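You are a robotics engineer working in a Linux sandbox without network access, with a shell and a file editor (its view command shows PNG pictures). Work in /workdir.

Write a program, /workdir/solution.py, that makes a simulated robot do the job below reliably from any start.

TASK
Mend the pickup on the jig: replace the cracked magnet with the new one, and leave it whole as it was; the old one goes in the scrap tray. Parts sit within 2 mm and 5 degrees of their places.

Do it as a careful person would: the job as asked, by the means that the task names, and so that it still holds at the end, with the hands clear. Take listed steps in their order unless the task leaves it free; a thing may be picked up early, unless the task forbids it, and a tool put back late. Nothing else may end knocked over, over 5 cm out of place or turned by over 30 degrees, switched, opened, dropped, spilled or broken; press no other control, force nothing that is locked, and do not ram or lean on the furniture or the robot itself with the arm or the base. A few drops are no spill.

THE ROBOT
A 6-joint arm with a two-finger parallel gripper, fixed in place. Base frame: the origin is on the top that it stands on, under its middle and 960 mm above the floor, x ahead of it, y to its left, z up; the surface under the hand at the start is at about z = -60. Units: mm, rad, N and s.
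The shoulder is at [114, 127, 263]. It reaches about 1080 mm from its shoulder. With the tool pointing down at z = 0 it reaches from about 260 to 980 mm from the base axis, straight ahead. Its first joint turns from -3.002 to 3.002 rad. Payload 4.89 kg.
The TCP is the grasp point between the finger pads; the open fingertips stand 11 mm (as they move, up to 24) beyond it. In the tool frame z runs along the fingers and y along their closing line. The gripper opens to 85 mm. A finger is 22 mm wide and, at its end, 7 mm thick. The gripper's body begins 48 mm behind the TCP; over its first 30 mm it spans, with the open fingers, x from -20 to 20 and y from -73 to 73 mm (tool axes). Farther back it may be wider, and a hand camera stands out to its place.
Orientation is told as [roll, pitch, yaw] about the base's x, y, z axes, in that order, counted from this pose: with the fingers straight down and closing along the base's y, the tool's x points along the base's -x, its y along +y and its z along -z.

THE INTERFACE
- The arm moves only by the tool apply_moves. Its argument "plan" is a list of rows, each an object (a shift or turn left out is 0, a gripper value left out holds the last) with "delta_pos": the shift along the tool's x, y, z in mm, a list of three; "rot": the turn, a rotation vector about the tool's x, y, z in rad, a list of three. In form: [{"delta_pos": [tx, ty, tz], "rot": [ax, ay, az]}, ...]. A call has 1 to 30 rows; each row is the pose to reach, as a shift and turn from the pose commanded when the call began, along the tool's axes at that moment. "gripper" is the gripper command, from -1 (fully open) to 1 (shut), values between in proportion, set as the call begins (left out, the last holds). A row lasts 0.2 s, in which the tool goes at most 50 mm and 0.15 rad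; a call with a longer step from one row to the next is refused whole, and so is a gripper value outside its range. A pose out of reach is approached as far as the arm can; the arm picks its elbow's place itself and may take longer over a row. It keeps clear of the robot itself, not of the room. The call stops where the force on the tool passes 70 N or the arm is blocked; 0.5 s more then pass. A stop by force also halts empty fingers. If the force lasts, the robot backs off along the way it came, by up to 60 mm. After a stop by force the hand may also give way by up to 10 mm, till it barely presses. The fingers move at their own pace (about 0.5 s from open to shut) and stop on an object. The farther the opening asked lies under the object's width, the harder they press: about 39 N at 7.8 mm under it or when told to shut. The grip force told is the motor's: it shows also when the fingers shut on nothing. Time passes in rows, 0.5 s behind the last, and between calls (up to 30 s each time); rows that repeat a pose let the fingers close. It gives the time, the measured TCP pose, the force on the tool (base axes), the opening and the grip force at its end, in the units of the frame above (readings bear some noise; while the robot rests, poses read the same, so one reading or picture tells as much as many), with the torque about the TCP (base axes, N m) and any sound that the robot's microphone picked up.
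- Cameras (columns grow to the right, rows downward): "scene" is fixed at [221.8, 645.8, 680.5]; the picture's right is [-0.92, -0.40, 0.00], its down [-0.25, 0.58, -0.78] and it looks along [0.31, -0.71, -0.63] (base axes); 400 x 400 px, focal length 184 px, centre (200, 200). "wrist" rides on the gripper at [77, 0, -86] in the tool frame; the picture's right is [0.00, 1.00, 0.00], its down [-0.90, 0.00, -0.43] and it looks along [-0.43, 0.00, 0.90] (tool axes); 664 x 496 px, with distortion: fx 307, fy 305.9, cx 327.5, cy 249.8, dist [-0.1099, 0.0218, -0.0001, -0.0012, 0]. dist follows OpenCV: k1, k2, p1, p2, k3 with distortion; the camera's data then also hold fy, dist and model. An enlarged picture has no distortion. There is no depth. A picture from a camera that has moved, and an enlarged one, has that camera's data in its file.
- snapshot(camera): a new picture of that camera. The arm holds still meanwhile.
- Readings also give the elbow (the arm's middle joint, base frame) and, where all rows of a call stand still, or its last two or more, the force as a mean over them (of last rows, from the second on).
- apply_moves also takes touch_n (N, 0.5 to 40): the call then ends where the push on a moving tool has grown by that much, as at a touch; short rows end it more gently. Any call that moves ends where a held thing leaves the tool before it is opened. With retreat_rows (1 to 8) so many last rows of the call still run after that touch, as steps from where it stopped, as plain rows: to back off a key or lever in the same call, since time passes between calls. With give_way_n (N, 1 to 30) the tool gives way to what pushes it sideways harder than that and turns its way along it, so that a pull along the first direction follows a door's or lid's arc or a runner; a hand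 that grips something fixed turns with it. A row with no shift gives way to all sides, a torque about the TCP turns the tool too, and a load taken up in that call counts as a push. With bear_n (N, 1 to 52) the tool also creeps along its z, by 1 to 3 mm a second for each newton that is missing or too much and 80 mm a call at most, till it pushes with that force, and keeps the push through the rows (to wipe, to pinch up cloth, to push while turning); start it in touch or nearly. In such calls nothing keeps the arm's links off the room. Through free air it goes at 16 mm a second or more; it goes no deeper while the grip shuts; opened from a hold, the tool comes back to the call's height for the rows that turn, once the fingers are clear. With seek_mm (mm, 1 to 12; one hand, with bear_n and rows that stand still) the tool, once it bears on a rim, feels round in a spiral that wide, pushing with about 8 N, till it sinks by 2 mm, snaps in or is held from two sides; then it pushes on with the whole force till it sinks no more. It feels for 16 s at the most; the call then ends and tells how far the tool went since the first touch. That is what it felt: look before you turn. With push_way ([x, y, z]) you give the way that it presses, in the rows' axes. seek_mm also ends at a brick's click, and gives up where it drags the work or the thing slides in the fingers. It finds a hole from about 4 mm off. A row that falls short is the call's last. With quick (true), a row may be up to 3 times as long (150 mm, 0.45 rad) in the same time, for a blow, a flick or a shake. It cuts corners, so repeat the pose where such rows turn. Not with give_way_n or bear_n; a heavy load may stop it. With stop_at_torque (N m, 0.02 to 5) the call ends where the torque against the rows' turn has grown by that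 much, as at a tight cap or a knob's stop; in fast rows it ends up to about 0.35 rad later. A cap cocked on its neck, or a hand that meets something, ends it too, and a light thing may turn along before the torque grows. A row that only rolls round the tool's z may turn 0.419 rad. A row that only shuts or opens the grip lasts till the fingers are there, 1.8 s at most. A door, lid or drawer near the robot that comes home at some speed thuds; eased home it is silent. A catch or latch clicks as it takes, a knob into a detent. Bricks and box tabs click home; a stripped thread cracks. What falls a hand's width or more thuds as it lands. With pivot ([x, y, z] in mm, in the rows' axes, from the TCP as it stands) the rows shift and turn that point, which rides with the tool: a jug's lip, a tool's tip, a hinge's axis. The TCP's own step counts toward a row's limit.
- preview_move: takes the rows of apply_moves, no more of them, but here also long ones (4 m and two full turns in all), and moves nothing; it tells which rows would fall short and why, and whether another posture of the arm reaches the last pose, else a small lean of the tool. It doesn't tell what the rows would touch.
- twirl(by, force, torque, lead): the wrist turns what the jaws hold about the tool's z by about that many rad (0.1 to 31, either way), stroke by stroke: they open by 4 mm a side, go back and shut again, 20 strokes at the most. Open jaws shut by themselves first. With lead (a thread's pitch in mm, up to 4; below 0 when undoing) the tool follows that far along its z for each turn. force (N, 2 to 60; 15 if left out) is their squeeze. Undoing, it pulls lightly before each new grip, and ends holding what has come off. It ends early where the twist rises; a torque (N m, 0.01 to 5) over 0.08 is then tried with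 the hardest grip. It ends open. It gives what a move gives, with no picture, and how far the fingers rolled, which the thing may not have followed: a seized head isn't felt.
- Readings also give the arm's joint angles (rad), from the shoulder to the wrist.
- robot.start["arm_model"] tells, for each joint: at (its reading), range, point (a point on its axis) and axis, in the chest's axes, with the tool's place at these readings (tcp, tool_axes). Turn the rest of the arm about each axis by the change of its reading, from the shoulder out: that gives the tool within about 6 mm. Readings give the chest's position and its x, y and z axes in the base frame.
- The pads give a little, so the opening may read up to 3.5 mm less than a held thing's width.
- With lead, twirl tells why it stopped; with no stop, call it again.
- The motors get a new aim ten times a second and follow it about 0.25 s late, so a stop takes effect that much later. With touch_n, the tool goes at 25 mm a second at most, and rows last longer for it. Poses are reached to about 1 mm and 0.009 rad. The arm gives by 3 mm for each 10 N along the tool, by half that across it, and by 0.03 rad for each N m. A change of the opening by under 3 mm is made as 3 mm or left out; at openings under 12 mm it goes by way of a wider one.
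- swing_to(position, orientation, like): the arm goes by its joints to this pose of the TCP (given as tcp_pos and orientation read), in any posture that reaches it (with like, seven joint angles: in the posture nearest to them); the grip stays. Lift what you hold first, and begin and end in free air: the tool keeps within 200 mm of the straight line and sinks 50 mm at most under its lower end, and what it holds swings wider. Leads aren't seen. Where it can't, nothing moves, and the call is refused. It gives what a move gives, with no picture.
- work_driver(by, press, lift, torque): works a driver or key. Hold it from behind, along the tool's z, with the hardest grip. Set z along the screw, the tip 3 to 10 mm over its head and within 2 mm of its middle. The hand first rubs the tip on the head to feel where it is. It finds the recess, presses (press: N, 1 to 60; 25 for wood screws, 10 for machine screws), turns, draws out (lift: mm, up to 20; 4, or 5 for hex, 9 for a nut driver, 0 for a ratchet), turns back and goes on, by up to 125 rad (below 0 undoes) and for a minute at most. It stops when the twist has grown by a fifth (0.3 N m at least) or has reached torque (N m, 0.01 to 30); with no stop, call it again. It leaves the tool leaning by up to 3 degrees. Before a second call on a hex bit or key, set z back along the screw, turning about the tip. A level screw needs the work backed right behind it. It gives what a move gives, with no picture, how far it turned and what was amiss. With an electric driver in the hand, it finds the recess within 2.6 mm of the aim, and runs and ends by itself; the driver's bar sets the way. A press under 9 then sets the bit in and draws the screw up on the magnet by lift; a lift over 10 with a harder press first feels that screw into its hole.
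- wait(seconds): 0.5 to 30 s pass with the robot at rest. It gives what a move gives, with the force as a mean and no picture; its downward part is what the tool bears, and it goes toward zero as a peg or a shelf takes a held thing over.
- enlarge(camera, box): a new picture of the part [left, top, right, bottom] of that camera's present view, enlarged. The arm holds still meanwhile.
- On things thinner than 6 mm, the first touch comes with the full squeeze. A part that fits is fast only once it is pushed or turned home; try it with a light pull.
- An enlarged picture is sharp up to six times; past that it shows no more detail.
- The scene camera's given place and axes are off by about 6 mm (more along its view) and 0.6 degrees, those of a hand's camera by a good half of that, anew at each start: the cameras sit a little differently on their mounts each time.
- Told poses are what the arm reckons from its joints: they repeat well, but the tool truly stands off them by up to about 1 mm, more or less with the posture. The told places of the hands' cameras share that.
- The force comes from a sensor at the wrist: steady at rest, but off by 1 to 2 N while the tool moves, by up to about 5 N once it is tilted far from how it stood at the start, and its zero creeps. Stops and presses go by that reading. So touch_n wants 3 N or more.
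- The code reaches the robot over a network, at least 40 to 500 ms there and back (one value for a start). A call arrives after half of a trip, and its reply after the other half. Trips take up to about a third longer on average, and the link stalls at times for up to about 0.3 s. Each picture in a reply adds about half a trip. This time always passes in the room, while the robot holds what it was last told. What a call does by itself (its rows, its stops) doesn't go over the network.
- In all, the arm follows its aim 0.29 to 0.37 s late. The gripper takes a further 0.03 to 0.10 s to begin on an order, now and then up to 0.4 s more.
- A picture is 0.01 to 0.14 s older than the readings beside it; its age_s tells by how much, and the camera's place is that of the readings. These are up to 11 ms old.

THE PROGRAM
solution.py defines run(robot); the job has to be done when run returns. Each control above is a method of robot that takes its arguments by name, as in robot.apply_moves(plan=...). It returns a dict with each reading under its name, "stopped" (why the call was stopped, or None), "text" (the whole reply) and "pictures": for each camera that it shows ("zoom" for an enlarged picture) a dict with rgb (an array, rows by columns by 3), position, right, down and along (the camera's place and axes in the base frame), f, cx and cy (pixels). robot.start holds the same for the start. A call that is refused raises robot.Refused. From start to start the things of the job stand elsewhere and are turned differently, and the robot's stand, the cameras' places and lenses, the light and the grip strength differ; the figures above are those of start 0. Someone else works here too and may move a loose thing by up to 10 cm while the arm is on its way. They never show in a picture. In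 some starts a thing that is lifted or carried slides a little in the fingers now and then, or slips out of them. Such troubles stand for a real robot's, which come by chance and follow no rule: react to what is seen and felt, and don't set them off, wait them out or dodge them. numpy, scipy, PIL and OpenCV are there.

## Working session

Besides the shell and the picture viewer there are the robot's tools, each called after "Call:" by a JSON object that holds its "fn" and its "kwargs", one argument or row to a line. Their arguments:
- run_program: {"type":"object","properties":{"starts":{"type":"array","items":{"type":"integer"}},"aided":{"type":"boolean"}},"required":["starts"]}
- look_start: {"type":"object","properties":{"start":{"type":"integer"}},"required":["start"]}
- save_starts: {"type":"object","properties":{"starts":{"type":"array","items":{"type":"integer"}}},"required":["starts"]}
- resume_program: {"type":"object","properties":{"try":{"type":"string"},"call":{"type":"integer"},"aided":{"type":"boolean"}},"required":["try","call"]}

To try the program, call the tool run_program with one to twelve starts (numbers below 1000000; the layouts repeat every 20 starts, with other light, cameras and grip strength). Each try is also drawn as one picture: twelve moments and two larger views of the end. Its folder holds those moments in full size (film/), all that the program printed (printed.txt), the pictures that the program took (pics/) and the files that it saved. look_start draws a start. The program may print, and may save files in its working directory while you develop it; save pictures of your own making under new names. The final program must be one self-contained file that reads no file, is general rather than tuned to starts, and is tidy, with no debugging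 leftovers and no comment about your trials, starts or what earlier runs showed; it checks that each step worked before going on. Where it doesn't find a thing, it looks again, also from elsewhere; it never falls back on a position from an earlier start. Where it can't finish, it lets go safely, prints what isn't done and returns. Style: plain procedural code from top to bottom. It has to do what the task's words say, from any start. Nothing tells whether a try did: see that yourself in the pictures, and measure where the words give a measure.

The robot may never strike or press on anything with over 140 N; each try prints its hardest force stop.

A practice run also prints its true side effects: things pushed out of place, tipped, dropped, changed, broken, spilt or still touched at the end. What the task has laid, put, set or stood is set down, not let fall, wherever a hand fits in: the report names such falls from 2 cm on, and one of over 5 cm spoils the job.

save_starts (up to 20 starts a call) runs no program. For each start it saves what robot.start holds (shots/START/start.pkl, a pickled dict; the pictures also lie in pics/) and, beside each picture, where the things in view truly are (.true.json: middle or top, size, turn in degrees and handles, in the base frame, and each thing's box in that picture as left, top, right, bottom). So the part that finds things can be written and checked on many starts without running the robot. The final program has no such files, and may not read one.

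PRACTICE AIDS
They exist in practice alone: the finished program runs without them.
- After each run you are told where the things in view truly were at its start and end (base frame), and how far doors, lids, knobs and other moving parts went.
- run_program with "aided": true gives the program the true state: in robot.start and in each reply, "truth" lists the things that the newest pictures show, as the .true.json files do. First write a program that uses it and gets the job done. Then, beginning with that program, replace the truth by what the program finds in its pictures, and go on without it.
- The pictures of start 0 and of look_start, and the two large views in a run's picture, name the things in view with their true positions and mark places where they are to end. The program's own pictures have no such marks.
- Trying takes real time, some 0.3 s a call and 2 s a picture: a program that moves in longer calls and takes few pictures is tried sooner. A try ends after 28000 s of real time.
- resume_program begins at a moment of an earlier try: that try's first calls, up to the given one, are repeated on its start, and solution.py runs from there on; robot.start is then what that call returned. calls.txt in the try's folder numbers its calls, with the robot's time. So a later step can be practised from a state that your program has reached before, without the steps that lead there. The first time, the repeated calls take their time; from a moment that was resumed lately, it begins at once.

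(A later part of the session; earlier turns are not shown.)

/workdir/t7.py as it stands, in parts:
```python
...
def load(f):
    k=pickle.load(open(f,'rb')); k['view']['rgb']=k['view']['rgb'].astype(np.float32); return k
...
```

View /workdir/runs/030_start40405/film.png

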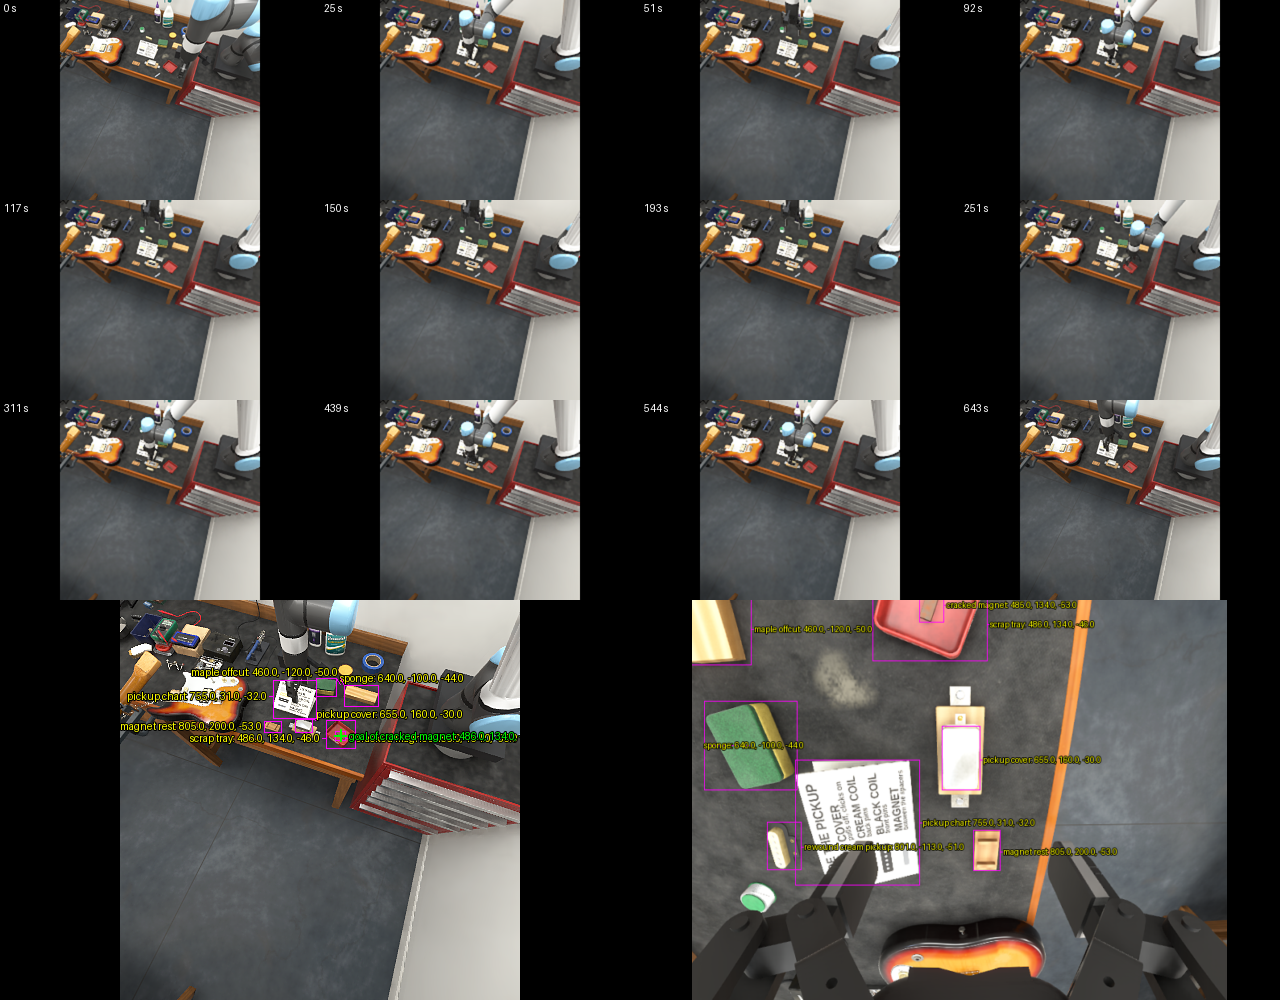

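```bash
cd /workdir; ls runs/030_start40405 runs/030_start40405/film; tail -8 runs/030_start40405/calls.txt | cut -c1-250; for r in runs/030_*; do echo $r $(grep -c . $r/calls.txt) $(grep -ci 'snap\b\|snapped\|heard' $r/calls.txt); done
```

```text
runs/030_start40405:
calls.txt
film
film.png
pics
printed.txt
solution.py

runs/030_start40405/film:
00_0s.png
01_25s.png
02_51s.png
03_92s.png
04_117s.png
05_150s.png
06_193s.png
07_251s.png
08_311s.png
09_439s.png
10_544s.png
11_643s.png
331 628.5 s snapshot
332 631.8 s apply_moves
333 631.8 s enlarge
334 635.9 s apply_moves
335 635.9 s enlarge
336 640.4 s apply_moves
337 640.4 s enlarge
338 643.3 s apply_moves
runs/030_start40400 307 0
runs/030_start40401 297 0
runs/030_start40402 325 0
runs/030_start40403 317 0
runs/030_start40404 322 0
runs/030_start40405 338 0
runs/030_start40406 375 0
runs/030_start40407 324 0
runs/030_start40408 297 0
runs/030_start40409 333 0
```

```bash
cd /workdir && ls runs/030_start40405/pics | tail -30; ls runs/030_start40405/pics | wc -l; f=$(ls runs/030_start40405/pics/*.json | tail -3 | head -1); cat $f | head -c 700
```

```text
298_zoom.json
298_zoom.png
303_zoom.json
303_zoom.png
314_zoom.json
314_zoom.png
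322_wrist.json
322_wrist.png
333_zoom.json
333_zoom.png
335_zoom.json
335_zoom.png
338_zoom.json
338_zoom.png
341_zoom.json
341_zoom.png
347_zoom.json
347_zoom.png
352_zoom.json
352_zoom.png
362_zoom.json
362_zoom.png
377_wrist.json
377_wrist.png
379_zoom.json
379_zoom.png
382_zoom.json
382_zoom.png
384_zoom.json
384_zoom.png
144
{"position": [485.2, 132.1, 149.9], "right": [1.0, 0.0023, -0.0028], "down": [0.0026, -0.9924, 0.1228], "along": [-0.0025, -0.1228, -0.9924], "f": 675.5, "cx": 328.5, "cy": 340.8, "age_s": 0.035}
```

```bash
cd /workdir && cat > inner.py <<'P'
import sys,glob,json,re,numpy as np,cv2
# montage of the program's close pictures of the jig, laid flat, for the second half of each try
jigs={0:(555,160),1:(605,160),2:(755,160),3:(555,110),4:(655,160),5:(655,160),6:(605,210),7:(555,260),8:(755,210),9:(655,160)}
jigs.update(json.loads(sys.argv[2]) if len(sys.argv)>2 else {})
jigs={int(k):v for k,v in jigs.items()}
rows=[]
for r in sorted(glob.glob(sys.argv[1])):
    n=int(r.split('start')[1]); J=np.array([*jigs[n%20],-30.0]); tiles=[]
    for f in sorted(glob.glob(r+'/pics/*_zoom.json')):
        c=json.load(open(f)); p=np.array(c['position']); R=np.array([c['right'],c['down'],c['along']])
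        if np.linalg.norm(p-J)>190: continue
        im=cv2.imread(f[:-4]+'png')
        x,y=np.meshgrid(np.arange(-48,48,.5),np.arange(30,-30,-.5))
        L=(np.stack([x,y,0*x],-1)+J-p)@R.T
        u=L[...,0]/L[...,2]*c['f']+c['cx']; v=L[...,1]/L[...,2]*c['f']+c['cy']
        if not(0.3*im.shape[1]<u[60,96]<0.7*im.shape[1] and 0.25*im.shape[0]<v[60,96]<0.75*im.shape[0]): continue
        t=cv2.remap(im,u.astype('f4'),v.astype('f4'),cv2.INTER_LINEAR)
        cv2.putText(t,f"{n%100}:{f.split('/')[-1][:3]}",(2,12),0,.4,(0,255,0),1); tiles.append(t)
    print(n,len(tiles))
    tiles=tiles[-9:]
    rows.append(np.hstack([np.zeros((120,192,3),'u1')]*(9-len(tiles))+tiles))
cv2.imwrite('m.png',np.vstack(rows))
P
python3 inner.py 'runs/030_*'
```

```text
40400 19
40401 18
40402 18
40403 18
40404 18
40405 20
40406 21
40407 18
40408 18
40409 20
```

View /workdir/m.png

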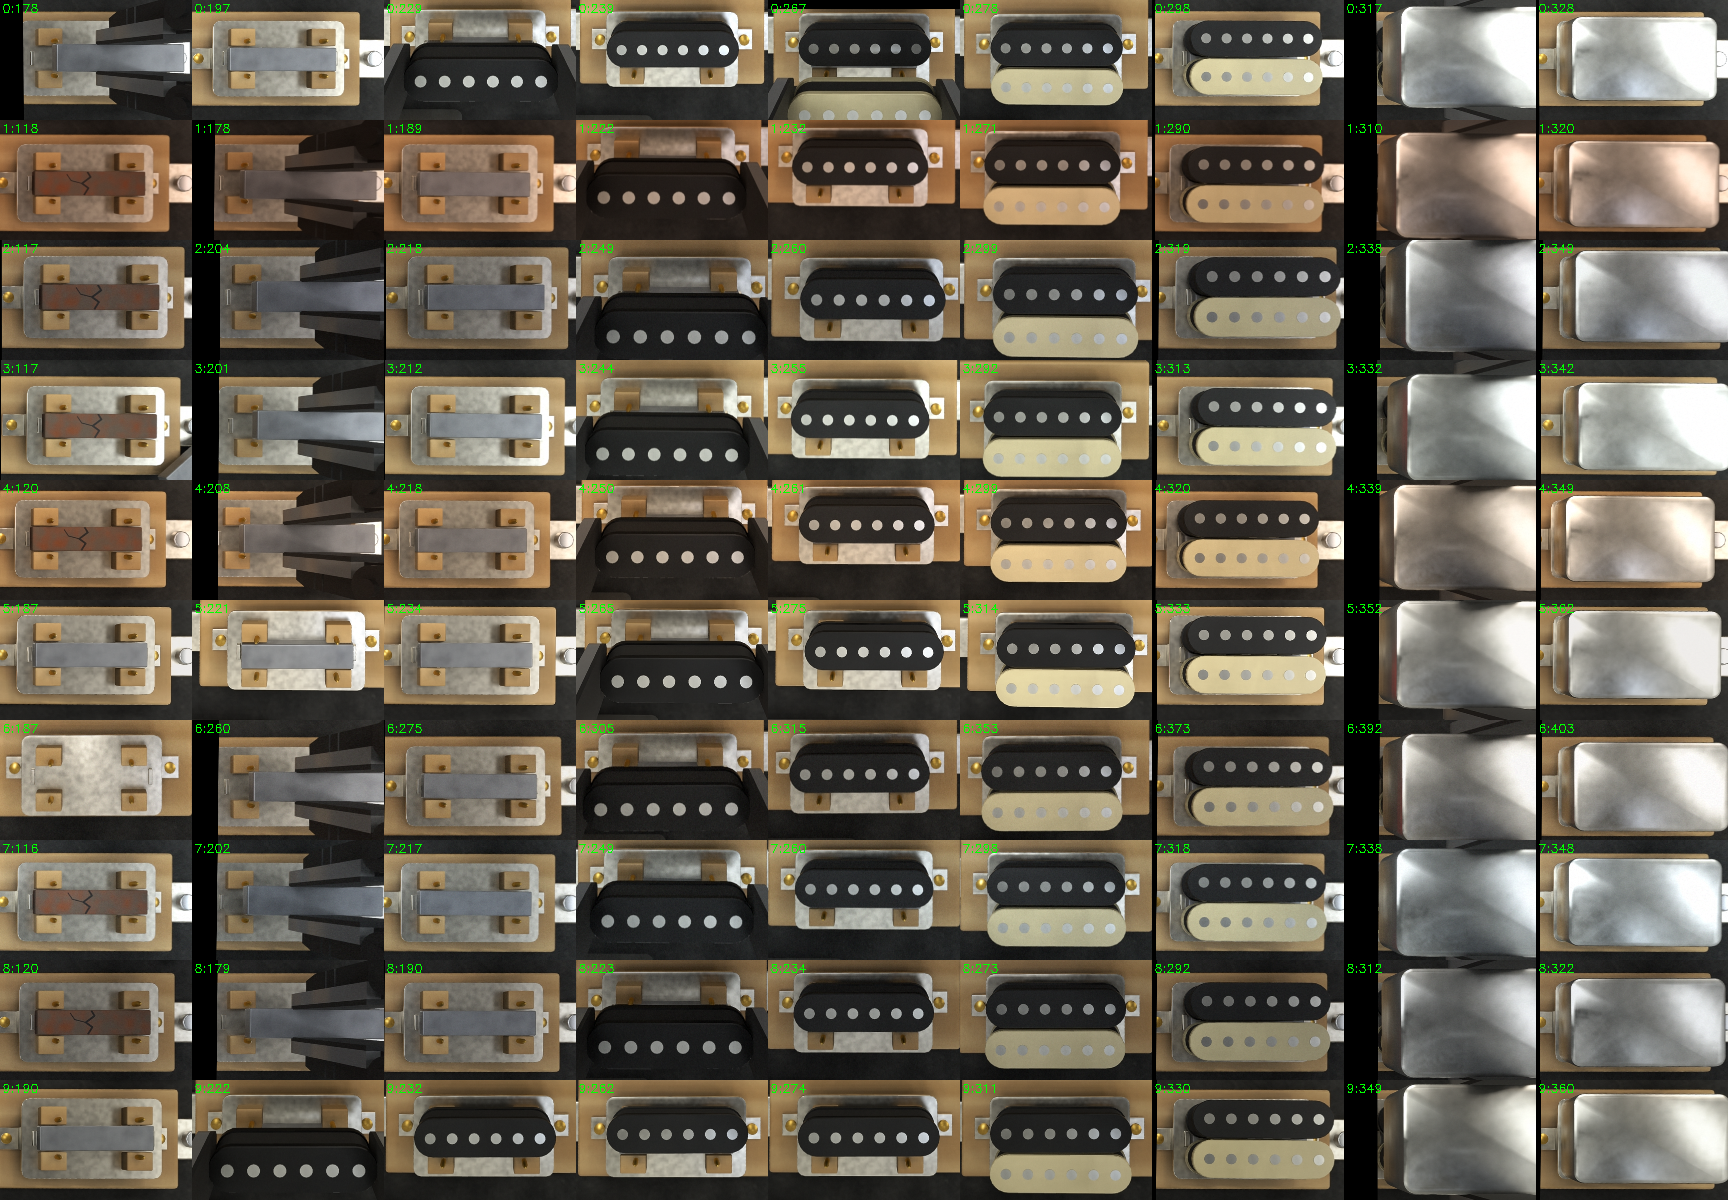

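Call:
{"fn": "run_program", "kwargs": {
  "starts": [40410,40411,40412,40413,40414,40415,40416,40417,40418,40419]
}}

```text
start 40410: the program ran to its end; ended at 565 s after 310 calls; force stops 0; side effects: none; picture: runs/031_start40410/film.png
truly, at the start (base frame, mm): new magnet middle [570.0, 297.0, -57.0], turned 45.0 degrees; pickup cover middle [605.0, 210.0, -30.0], turned 180.0 degrees; hum scrap top [434.0, 226.0, -56.0], turned 152.0 degrees; maple offcut middle [410.0, -70.0, -50.0], turned 180.0 degrees; masking tape middle [410.0, -290.0, -47.0], turned 180.0 degrees; open tin of wax middle [530.0, -190.0, -52.0], turned 180.0 degrees; sponge middle [590.0, -50.0, -44.0]
truly, at the end (base frame, mm): pickup cover middle [605.0, 210.0, -30.0], turned -180.0 degrees; cracked magnet middle [433.0, 226.0, -53.0], turned 154.0 degrees; hum scrap top [434.0, 226.0, -56.0], turned 152.0 degrees; pickup chart middle [705.0, 82.0, -32.0], turned 180.0 degrees; magnet rest middle [755.0, 250.0, -53.0], turned 180.0 degrees; scrap tray middle [434.0, 226.0, -46.0], turned 152.0 degrees; sponge middle [590.0, -50.0, -44.0]; rewound cream pickup middle [751.0, -63.0, -51.0], turned 174.0 degrees; maple offcut middle [410.0, -70.0, -50.0], turned 180.0 degrees
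truly, parts that move: tone knob turns from 0 (shut) to 280 (open) degrees: 140 at the start, 140 to 140 on the way, 140 at the end; volume knob turns from 0 (shut) to 280 (open) degrees: 140 at the start, 140 to 140 on the way, 140 at the end
Done: the new magnet is in the closed pickup and the cracked one is in the scrap tray.

start 40411: the program ran to its end; ended at 574 s after 295 calls; force stops 0; side effects: none; picture: runs/031_start40411/film.png
truly, at the start (base frame, mm): new magnet middle [757.0, 314.0, -57.0], turned 52.0 degrees; pickup cover middle [755.0, 210.0, -30.0], turned 180.0 degrees; hum scrap top [531.0, 166.0, -56.0], turned -148.0 degrees
truly, at the end (base frame, mm): pickup cover middle [755.0, 210.0, -30.0], turned 180.0 degrees; cracked magnet middle [531.0, 166.0, -53.0], turned -146.0 degrees; hum scrap top [531.0, 166.0, -56.0], turned -148.0 degrees; pickup chart middle [855.0, 81.0, -32.0], turned 180.0 degrees; magnet rest middle [905.0, 250.0, -53.0], turned 180.0 degrees; scrap tray middle [531.0, 166.0, -46.0], turned -148.0 degrees; sponge middle [740.0, -50.0, -44.0]; rewound cream pickup middle [901.0, -63.0, -51.0], turned 174.0 degrees; maple offcut middle [560.0, -70.0, -50.0], turned 180.0 degrees
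truly, parts that move: tone knob turns from 0 (shut) to 280 (open) degrees: 140 at the start, 140 to 140 on the way, 140 at the end; volume knob turns from 0 (shut) to 280 (open) degrees: 140 at the start, 140 to 140 on the way, 140 at the end
Done: the new magnet is in the closed pickup and the cracked one is in the scrap tray.

start 40412: the program ran to its end; ended at 662 s after 299 calls; force stops 0; side effects: none; picture: runs/031_start40412/film.png
truly, at the start (base frame, mm): new magnet middle [555.0, -19.0, -57.0], turned 97.0 degrees; pickup cover middle [705.0, 60.0, -30.0], turned 180.0 degrees; hum scrap top [455.0, 94.0, -56.0], turned -167.0 degrees; maple offcut middle [510.0, -220.0, -50.0], turned 180.0 degrees; scrap tray middle [455.0, 94.0, -46.0], turned -167.0 degrees; sponge middle [690.0, -200.0, -44.0]
truly, at the end (base frame, mm): pickup cover middle [705.0, 60.0, -30.0], turned -180.0 degrees; cracked magnet middle [455.0, 94.0, -53.0], turned -166.0 degrees; hum scrap top [455.0, 94.0, -56.0], turned -167.0 degrees; pickup chart middle [805.0, -68.0, -32.0], turned 180.0 degrees; magnet rest middle [855.0, 100.0, -53.0], turned 180.0 degrees; scrap tray middle [455.0, 94.0, -46.0], turned -167.0 degrees; sponge middle [690.0, -200.0, -44.0]; rewound cream pickup middle [851.0, -213.0, -51.0], turned 174.0 degrees; maple offcut middle [510.0, -220.0, -50.0], turned 180.0 degrees
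truly, parts that move: tone knob turns from 0 (shut) to 280 (open) degrees: 140 at the start, 140 to 140 on the way, 140 at the end; volume knob turns from 0 (shut) to 280 (open) degrees: 140 at the start, 140 to 140 on the way, 140 at the end
Done: the new magnet is in the closed pickup and the cracked one is in the scrap tray.

start 40413: the program ran to its end; ended at 614 s after 306 calls; force stops 0; side effects: none; picture: runs/031_start40413/film.png
truly, at the start (base frame, mm): new magnet middle [777.0, 95.0, -57.0], turned -125.0 degrees; pickup cover middle [655.0, 110.0, -30.0], turned 180.0 degrees; hum scrap top [498.0, 158.0, -56.0], turned 166.0 degrees; scrap tray middle [498.0, 158.0, -46.0], turned 166.0 degrees
truly, at the end (base frame, mm): pickup cover middle [655.0, 110.0, -30.0], turned 180.0 degrees; cracked magnet middle [499.0, 156.0, -53.0], turned 166.0 degrees; hum scrap top [498.0, 158.0, -56.0], turned 166.0 degrees; pickup chart middle [755.0, -18.0, -32.0], turned 180.0 degrees; magnet rest middle [805.0, 150.0, -53.0], turned 180.0 degrees; scrap tray middle [498.0, 158.0, -46.0], turned 166.0 degrees; sponge middle [640.0, -150.0, -44.0]; rewound cream pickup middle [801.0, -163.0, -51.0], turned 174.0 degrees; maple offcut middle [460.0, -170.0, -50.0], turned 180.0 degrees
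truly, parts that move: tone knob turns from 0 (shut) to 280 (open) degrees: 140 at the start, 140 to 140 on the way, 140 at the end; volume knob turns from 0 (shut) to 280 (open) degrees: 140 at the start, 140 to 140 on the way, 140 at the end
Done: the new magnet is in the closed pickup and the cracked one is in the scrap tray.

start 40414: the program ran to its end; ended at 683 s after 296 calls; force stops 0; side effects: none; picture: runs/031_start40414/film.png
truly, at the start (base frame, mm): new magnet middle [869.0, 154.0, -57.0], turned 101.0 degrees; pickup cover middle [655.0, 60.0, -30.0], turned 180.0 degrees; hum scrap top [492.0, 54.0, -56.0], turned 178.0 degrees; scrap tray middle [492.0, 54.0, -46.0], turned 178.0 degrees
truly, at the end (base frame, mm): pickup cover middle [655.0, 60.0, -30.0], turned -180.0 degrees; cracked magnet middle [491.0, 52.0, -53.0], turned 178.0 degrees; hum scrap top [492.0, 54.0, -56.0], turned 178.0 degrees; pickup chart middle [755.0, -68.0, -32.0], turned 180.0 degrees; magnet rest middle [805.0, 100.0, -53.0], turned 180.0 degrees; scrap tray middle [492.0, 54.0, -46.0], turned 178.0 degrees; sponge middle [640.0, -200.0, -44.0]; rewound cream pickup middle [801.0, -213.0, -51.0], turned 174.0 degrees; maple offcut middle [460.0, -220.0, -50.0], turned 180.0 degrees
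truly, parts that move: tone knob turns from 0 (shut) to 280 (open) degrees: 140 at the start, 140 to 140 on the way, 140 at the end; volume knob turns from 0 (shut) to 280 (open) degrees: 140 at the start, 140 to 140 on the way, 140 at the end
Done: the new magnet is in the closed pickup and the cracked one is in the scrap tray.

start 40415: the program ran to its end; ended at 683 s after 331 calls; force stops 0; side effects: none; picture: runs/031_start40415/film.png
truly, at the start (base frame, mm): new magnet middle [613.0, 194.0, -57.0], turned -70.0 degrees; pickup cover middle [555.0, 110.0, -30.0], turned 180.0 degrees; hum scrap top [372.0, 66.0, -56.0], turned 173.0 degrees; scrap tray middle [372.0, 66.0, -46.0], turned 173.0 degrees; pickup chart middle [655.0, -18.0, -32.0], turned 180.0 degrees; magnet rest middle [705.0, 150.0, -53.0], turned 180.0 degrees; sponge middle [540.0, -150.0, -44.0]; maple offcut middle [360.0, -170.0, -50.0], turned 180.0 degrees; rewound cream pickup middle [701.0, -163.0, -51.0], turned 174.0 degrees
truly, at the end (base frame, mm): pickup cover middle [555.0, 110.0, -30.0], turned 180.0 degrees; cracked magnet middle [373.0, 65.0, -53.0], turned 174.0 degrees; hum scrap top [372.0, 66.0, -56.0], turned 173.0 degrees; pickup chart middle [655.0, -18.0, -32.0], turned 180.0 degrees; magnet rest middle [705.0, 150.0, -53.0], turned 180.0 degrees; scrap tray middle [372.0, 66.0, -46.0], turned 173.0 degrees; sponge middle [540.0, -150.0, -44.0]; rewound cream pickup middle [701.0, -163.0, -51.0], turned 174.0 degrees; maple offcut middle [360.0, -170.0, -50.0], turned 180.0 degrees
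truly, parts that move: tone knob turns from 0 (shut) to 280 (open) degrees: 140 at the start, 140 to 140 on the way, 140 at the end; volume knob turns from 0 (shut) to 280 (open) degrees: 140 at the start, 140 to 140 on the way, 140 at the end
Trying to take the black coil off: the black coil left the fingers.
Done: the new magnet is in the closed pickup and the cracked one is in the scrap tray.

start 40416: the program ran to its end; ended at 615 s after 311 calls; force stops 0; side effects: none; picture: runs/031_start40416/film.png
truly, at the start (base frame, mm): new magnet middle [627.0, 207.0, -57.0], turned 167.0 degrees; pickup cover middle [705.0, 110.0, -30.0], turned 180.0 degrees; hum scrap top [487.0, -4.0, -56.0], turned -145.0 degrees; scrap tray middle [487.0, -4.0, -46.0], turned -145.0 degrees; maple offcut middle [510.0, -170.0, -50.0], turned 180.0 degrees; sponge middle [690.0, -150.0, -44.0]; pickup chart middle [805.0, -19.0, -32.0], turned 180.0 degrees
truly, at the end (base frame, mm): pickup cover middle [705.0, 110.0, -30.0], turned -180.0 degrees; cracked magnet middle [487.0, -4.0, -53.0], turned -146.0 degrees; hum scrap top [487.0, -4.0, -56.0], turned -145.0 degrees; pickup chart middle [805.0, -19.0, -32.0], turned 180.0 degrees; magnet rest middle [855.0, 150.0, -53.0], turned 180.0 degrees; scrap tray middle [487.0, -4.0, -46.0], turned -145.0 degrees; sponge middle [690.0, -150.0, -44.0]; rewound cream pickup middle [851.0, -163.0, -51.0], turned 174.0 degrees; maple offcut middle [510.0, -170.0, -50.0], turned 180.0 degrees
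truly, parts that move: tone knob turns from 0 (shut) to 280 (open) degrees: 140 at the start, 140 to 140 on the way, 140 at the end; volume knob turns from 0 (shut) to 280 (open) degrees: 140 at the start, 140 to 140 on the way, 140 at the end
Done: the new magnet is in the closed pickup and the cracked one is in the scrap tray.

start 40417: the program ran to its end; ended at 636 s after 321 calls; force stops 0; side effects: none; picture: runs/031_start40417/film.png
truly, at the start (base frame, mm): new magnet middle [685.0, 125.0, -54.0], turned -116.0 degrees; pickup cover middle [755.0, 110.0, -30.0], turned 180.0 degrees; hum scrap top [497.0, 141.0, -56.0], turned -178.0 degrees; masking tape middle [560.0, -390.0, -47.0], turned 180.0 degrees; maple offcut middle [560.0, -170.0, -50.0], turned 180.0 degrees; open tin of wax middle [680.0, -290.0, -52.0], turned 180.0 degrees; sponge middle [740.0, -150.0, -44.0]; rewound cream pickup middle [901.0, -163.0, -51.0], turned 174.0 degrees
truly, at the end (base frame, mm): pickup cover middle [755.0, 110.0, -30.0], turned -180.0 degrees; cracked magnet middle [497.0, 141.0, -53.0], turned -178.0 degrees; hum scrap top [497.0, 141.0, -56.0], turned -178.0 degrees; pickup chart middle [855.0, -18.0, -32.0], turned 180.0 degrees; magnet rest middle [905.0, 150.0, -53.0], turned 180.0 degrees; sponge middle [740.0, -150.0, -44.0]; scrap tray middle [497.0, 141.0, -46.0], turned -178.0 degrees; rewound cream pickup middle [901.0, -163.0, -51.0], turned 174.0 degrees; maple offcut middle [560.0, -170.0, -50.0], turned 180.0 degrees
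truly, parts that move: tone knob turns from 0 (shut) to 280 (open) degrees: 140 at the start, 140 to 140 on the way, 140 at the end; volume knob turns from 0 (shut) to 280 (open) degrees: 140 at the start, 140 to 140 on the way, 140 at the end
Done: the new magnet is in the closed pickup and the cracked one is in the scrap tray.

start 40418: the program ran to its end; ended at 593 s after 296 calls; force stops 0; side effects: none; picture: runs/031_start40418/film.png
truly, at the start (base frame, mm): new magnet middle [784.0, 189.0, -57.0], turned 141.0 degrees; pickup cover middle [655.0, 210.0, -30.0], turned 180.0 degrees; hum scrap top [518.0, 112.0, -56.0], turned 159.0 degrees; maple offcut middle [460.0, -70.0, -50.0], turned 180.0 degrees; open tin of wax middle [580.0, -190.0, -52.0], turned 180.0 degrees; sponge middle [640.0, -50.0, -44.0]; masking tape middle [460.0, -290.0, -47.0], turned 180.0 degrees; scrap tray middle [518.0, 112.0, -46.0], turned 159.0 degrees; rewound cream pickup middle [801.0, -63.0, -51.0], turned 174.0 degrees; pickup chart middle [755.0, 82.0, -32.0], turned 180.0 degrees
truly, at the end (base frame, mm): pickup cover middle [655.0, 210.0, -30.0], turned 180.0 degrees; cracked magnet middle [517.0, 112.0, -53.0], turned 158.0 degrees; hum scrap top [518.0, 112.0, -56.0], turned 159.0 degrees; pickup chart middle [755.0, 82.0, -32.0], turned 180.0 degrees; magnet rest middle [805.0, 250.0, -53.0], turned 180.0 degrees; scrap tray middle [518.0, 112.0, -46.0], turned 159.0 degrees; sponge middle [640.0, -50.0, -44.0]; rewound cream pickup middle [801.0, -63.0, -51.0], turned 174.0 degrees; maple offcut middle [460.0, -70.0, -50.0], turned 180.0 degrees
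truly, parts that move: tone knob turns from 0 (shut) to 280 (open) degrees: 140 at the start, 140 to 140 on the way, 140 at the end; volume knob turns from 0 (shut) to 280 (open) degrees: 140 at the start, 140 to 140 on the way, 140 at the end
Done: the new magnet is in the closed pickup and the cracked one is in the scrap tray.

start 40419: the program ran to its end; ended at 619 s after 299 calls; force stops 0; side effects: none; picture: runs/031_start40419/film.png
truly, at the start (base frame, mm): new magnet middle [741.0, 152.0, -57.0], turned -33.0 degrees; pickup cover middle [705.0, 60.0, -30.0], turned 180.0 degrees; hum scrap top [495.0, -32.0, -56.0], turned -154.0 degrees; scrap tray middle [495.0, -32.0, -46.0], turned -154.0 degrees; pickup chart middle [805.0, -69.0, -32.0], turned 180.0 degrees; magnet rest middle [855.0, 100.0, -53.0], turned 180.0 degrees; sponge middle [690.0, -200.0, -44.0]; maple offcut middle [510.0, -220.0, -50.0], turned 180.0 degrees
truly, at the end (base frame, mm): pickup cover middle [705.0, 60.0, -30.0], turned 180.0 degrees; cracked magnet middle [496.0, -34.0, -53.0], turned -154.0 degrees; hum scrap top [495.0, -32.0, -56.0], turned -154.0 degrees; pickup chart middle [805.0, -69.0, -32.0], turned 180.0 degrees; magnet rest middle [855.0, 100.0, -53.0], turned 180.0 degrees; scrap tray middle [495.0, -32.0, -46.0], turned -154.0 degrees; sponge middle [690.0, -200.0, -44.0]; rewound cream pickup middle [851.0, -213.0, -51.0], turned 174.0 degrees; maple offcut middle [510.0, -220.0, -50.0], turned 180.0 degrees
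truly, parts that move: tone knob turns from 0 (shut) to 280 (open) degrees: 140 at the start, 140 to 140 on the way, 140 at the end; volume knob turns from 0 (shut) to 280 (open) degrees: 140 at the start, 140 to 140 on the way, 140 at the end
Done: the new magnet is in the closed pickup and the cracked one is in the scrap tray.
```

```bash
cd /workdir && python3 inner.py 'runs/031_*' '{"10":[605,210],"11":[755,210],"12":[705,60],"13":[655,110],"14":[655,60],"15":[555,110],"16":[705,110],"17":[755,110],"18":[655,210],"19":[705,60]}'; cmp solution.py runs/031_start40419/solution.py && cmp solution.py runs/030_start40400/solution.py && echo identical; cat runs/03[01]_*/printed.txt | sort | uniq -c
```

```text
40410 18
40411 18
40412 18
40413 18
40414 18
40415 19
40416 18
40417 19
40418 18
40419 19
identical
     20 Done: the new magnet is in the closed pickup and the cracked one is in the scrap tray.
      1 Trying to put the black coil back: the black coil left the fingers.
      1 Trying to put the cream coil back: the cream coil left the fingers.
      1 Trying to put the new magnet in: the new magnet left the fingers.
      1 Trying to take the black coil off: the black coil left the fingers.
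```

View /workdir/m.png

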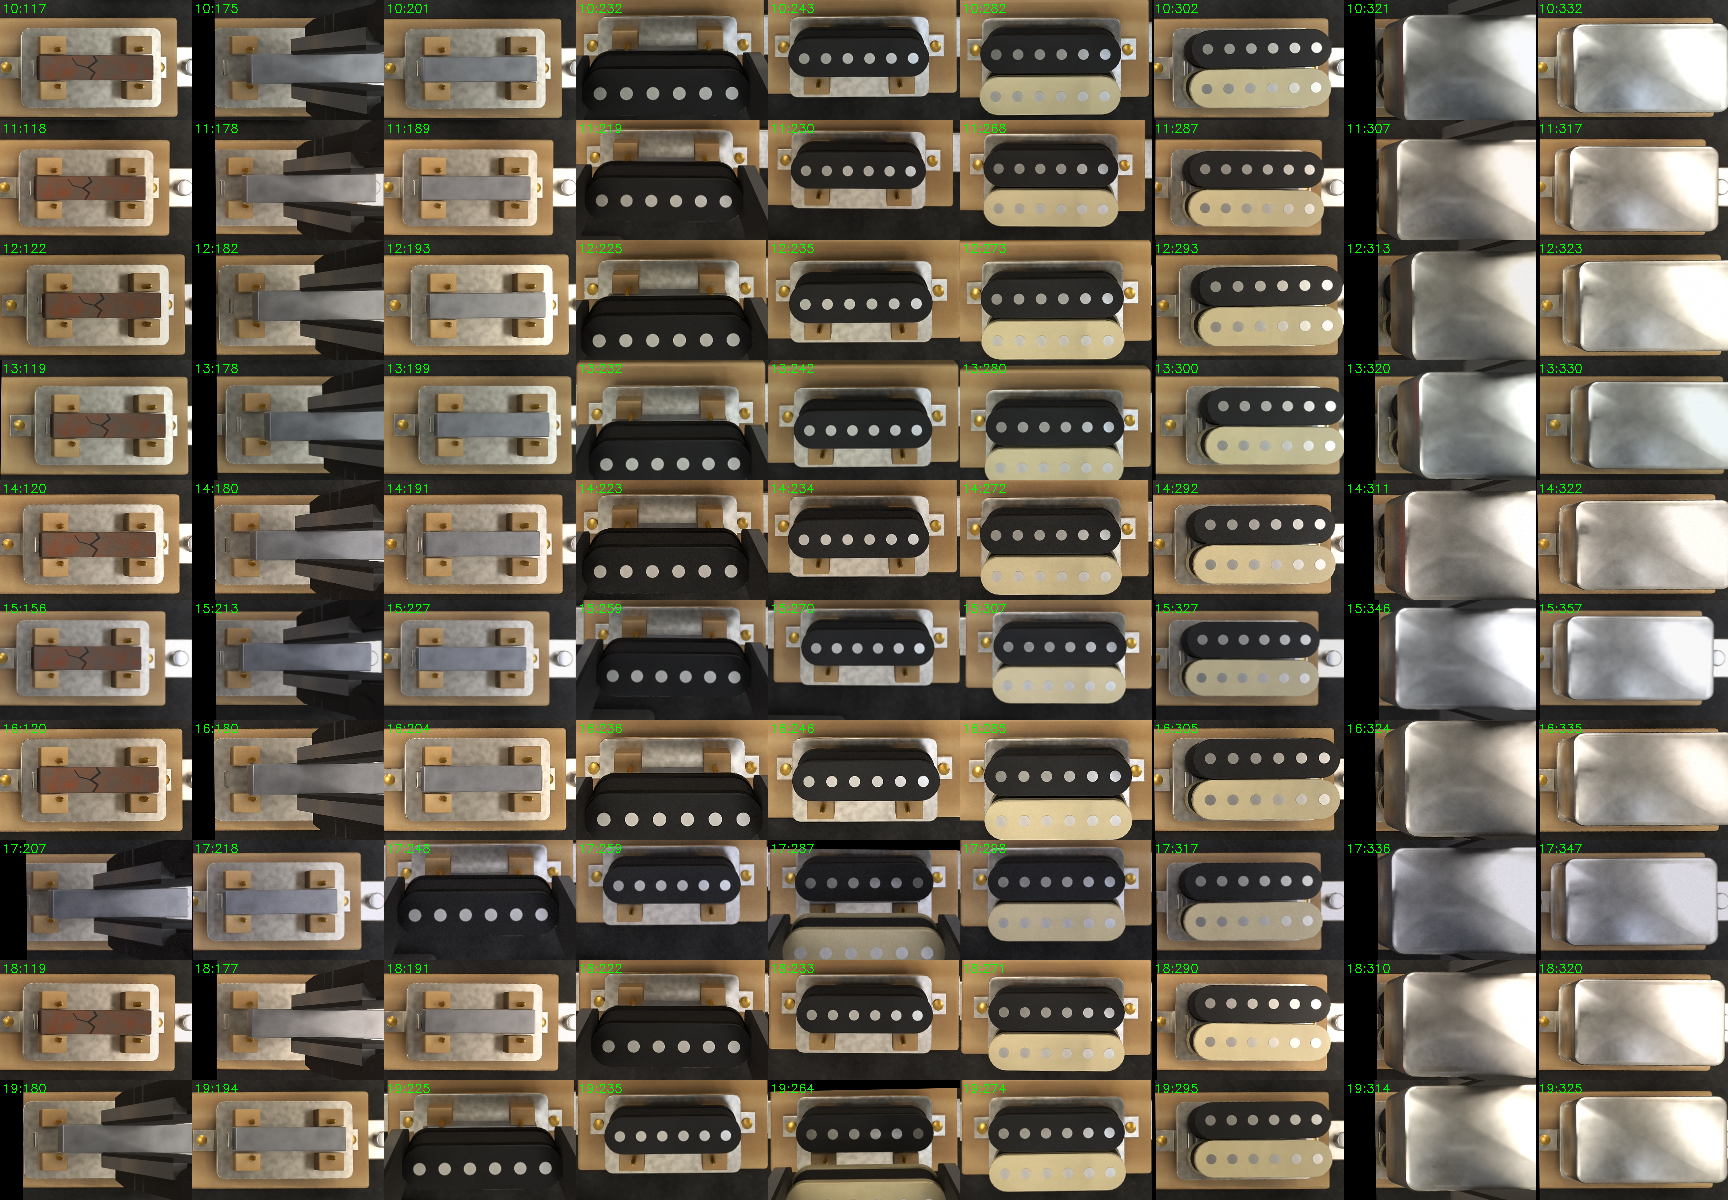

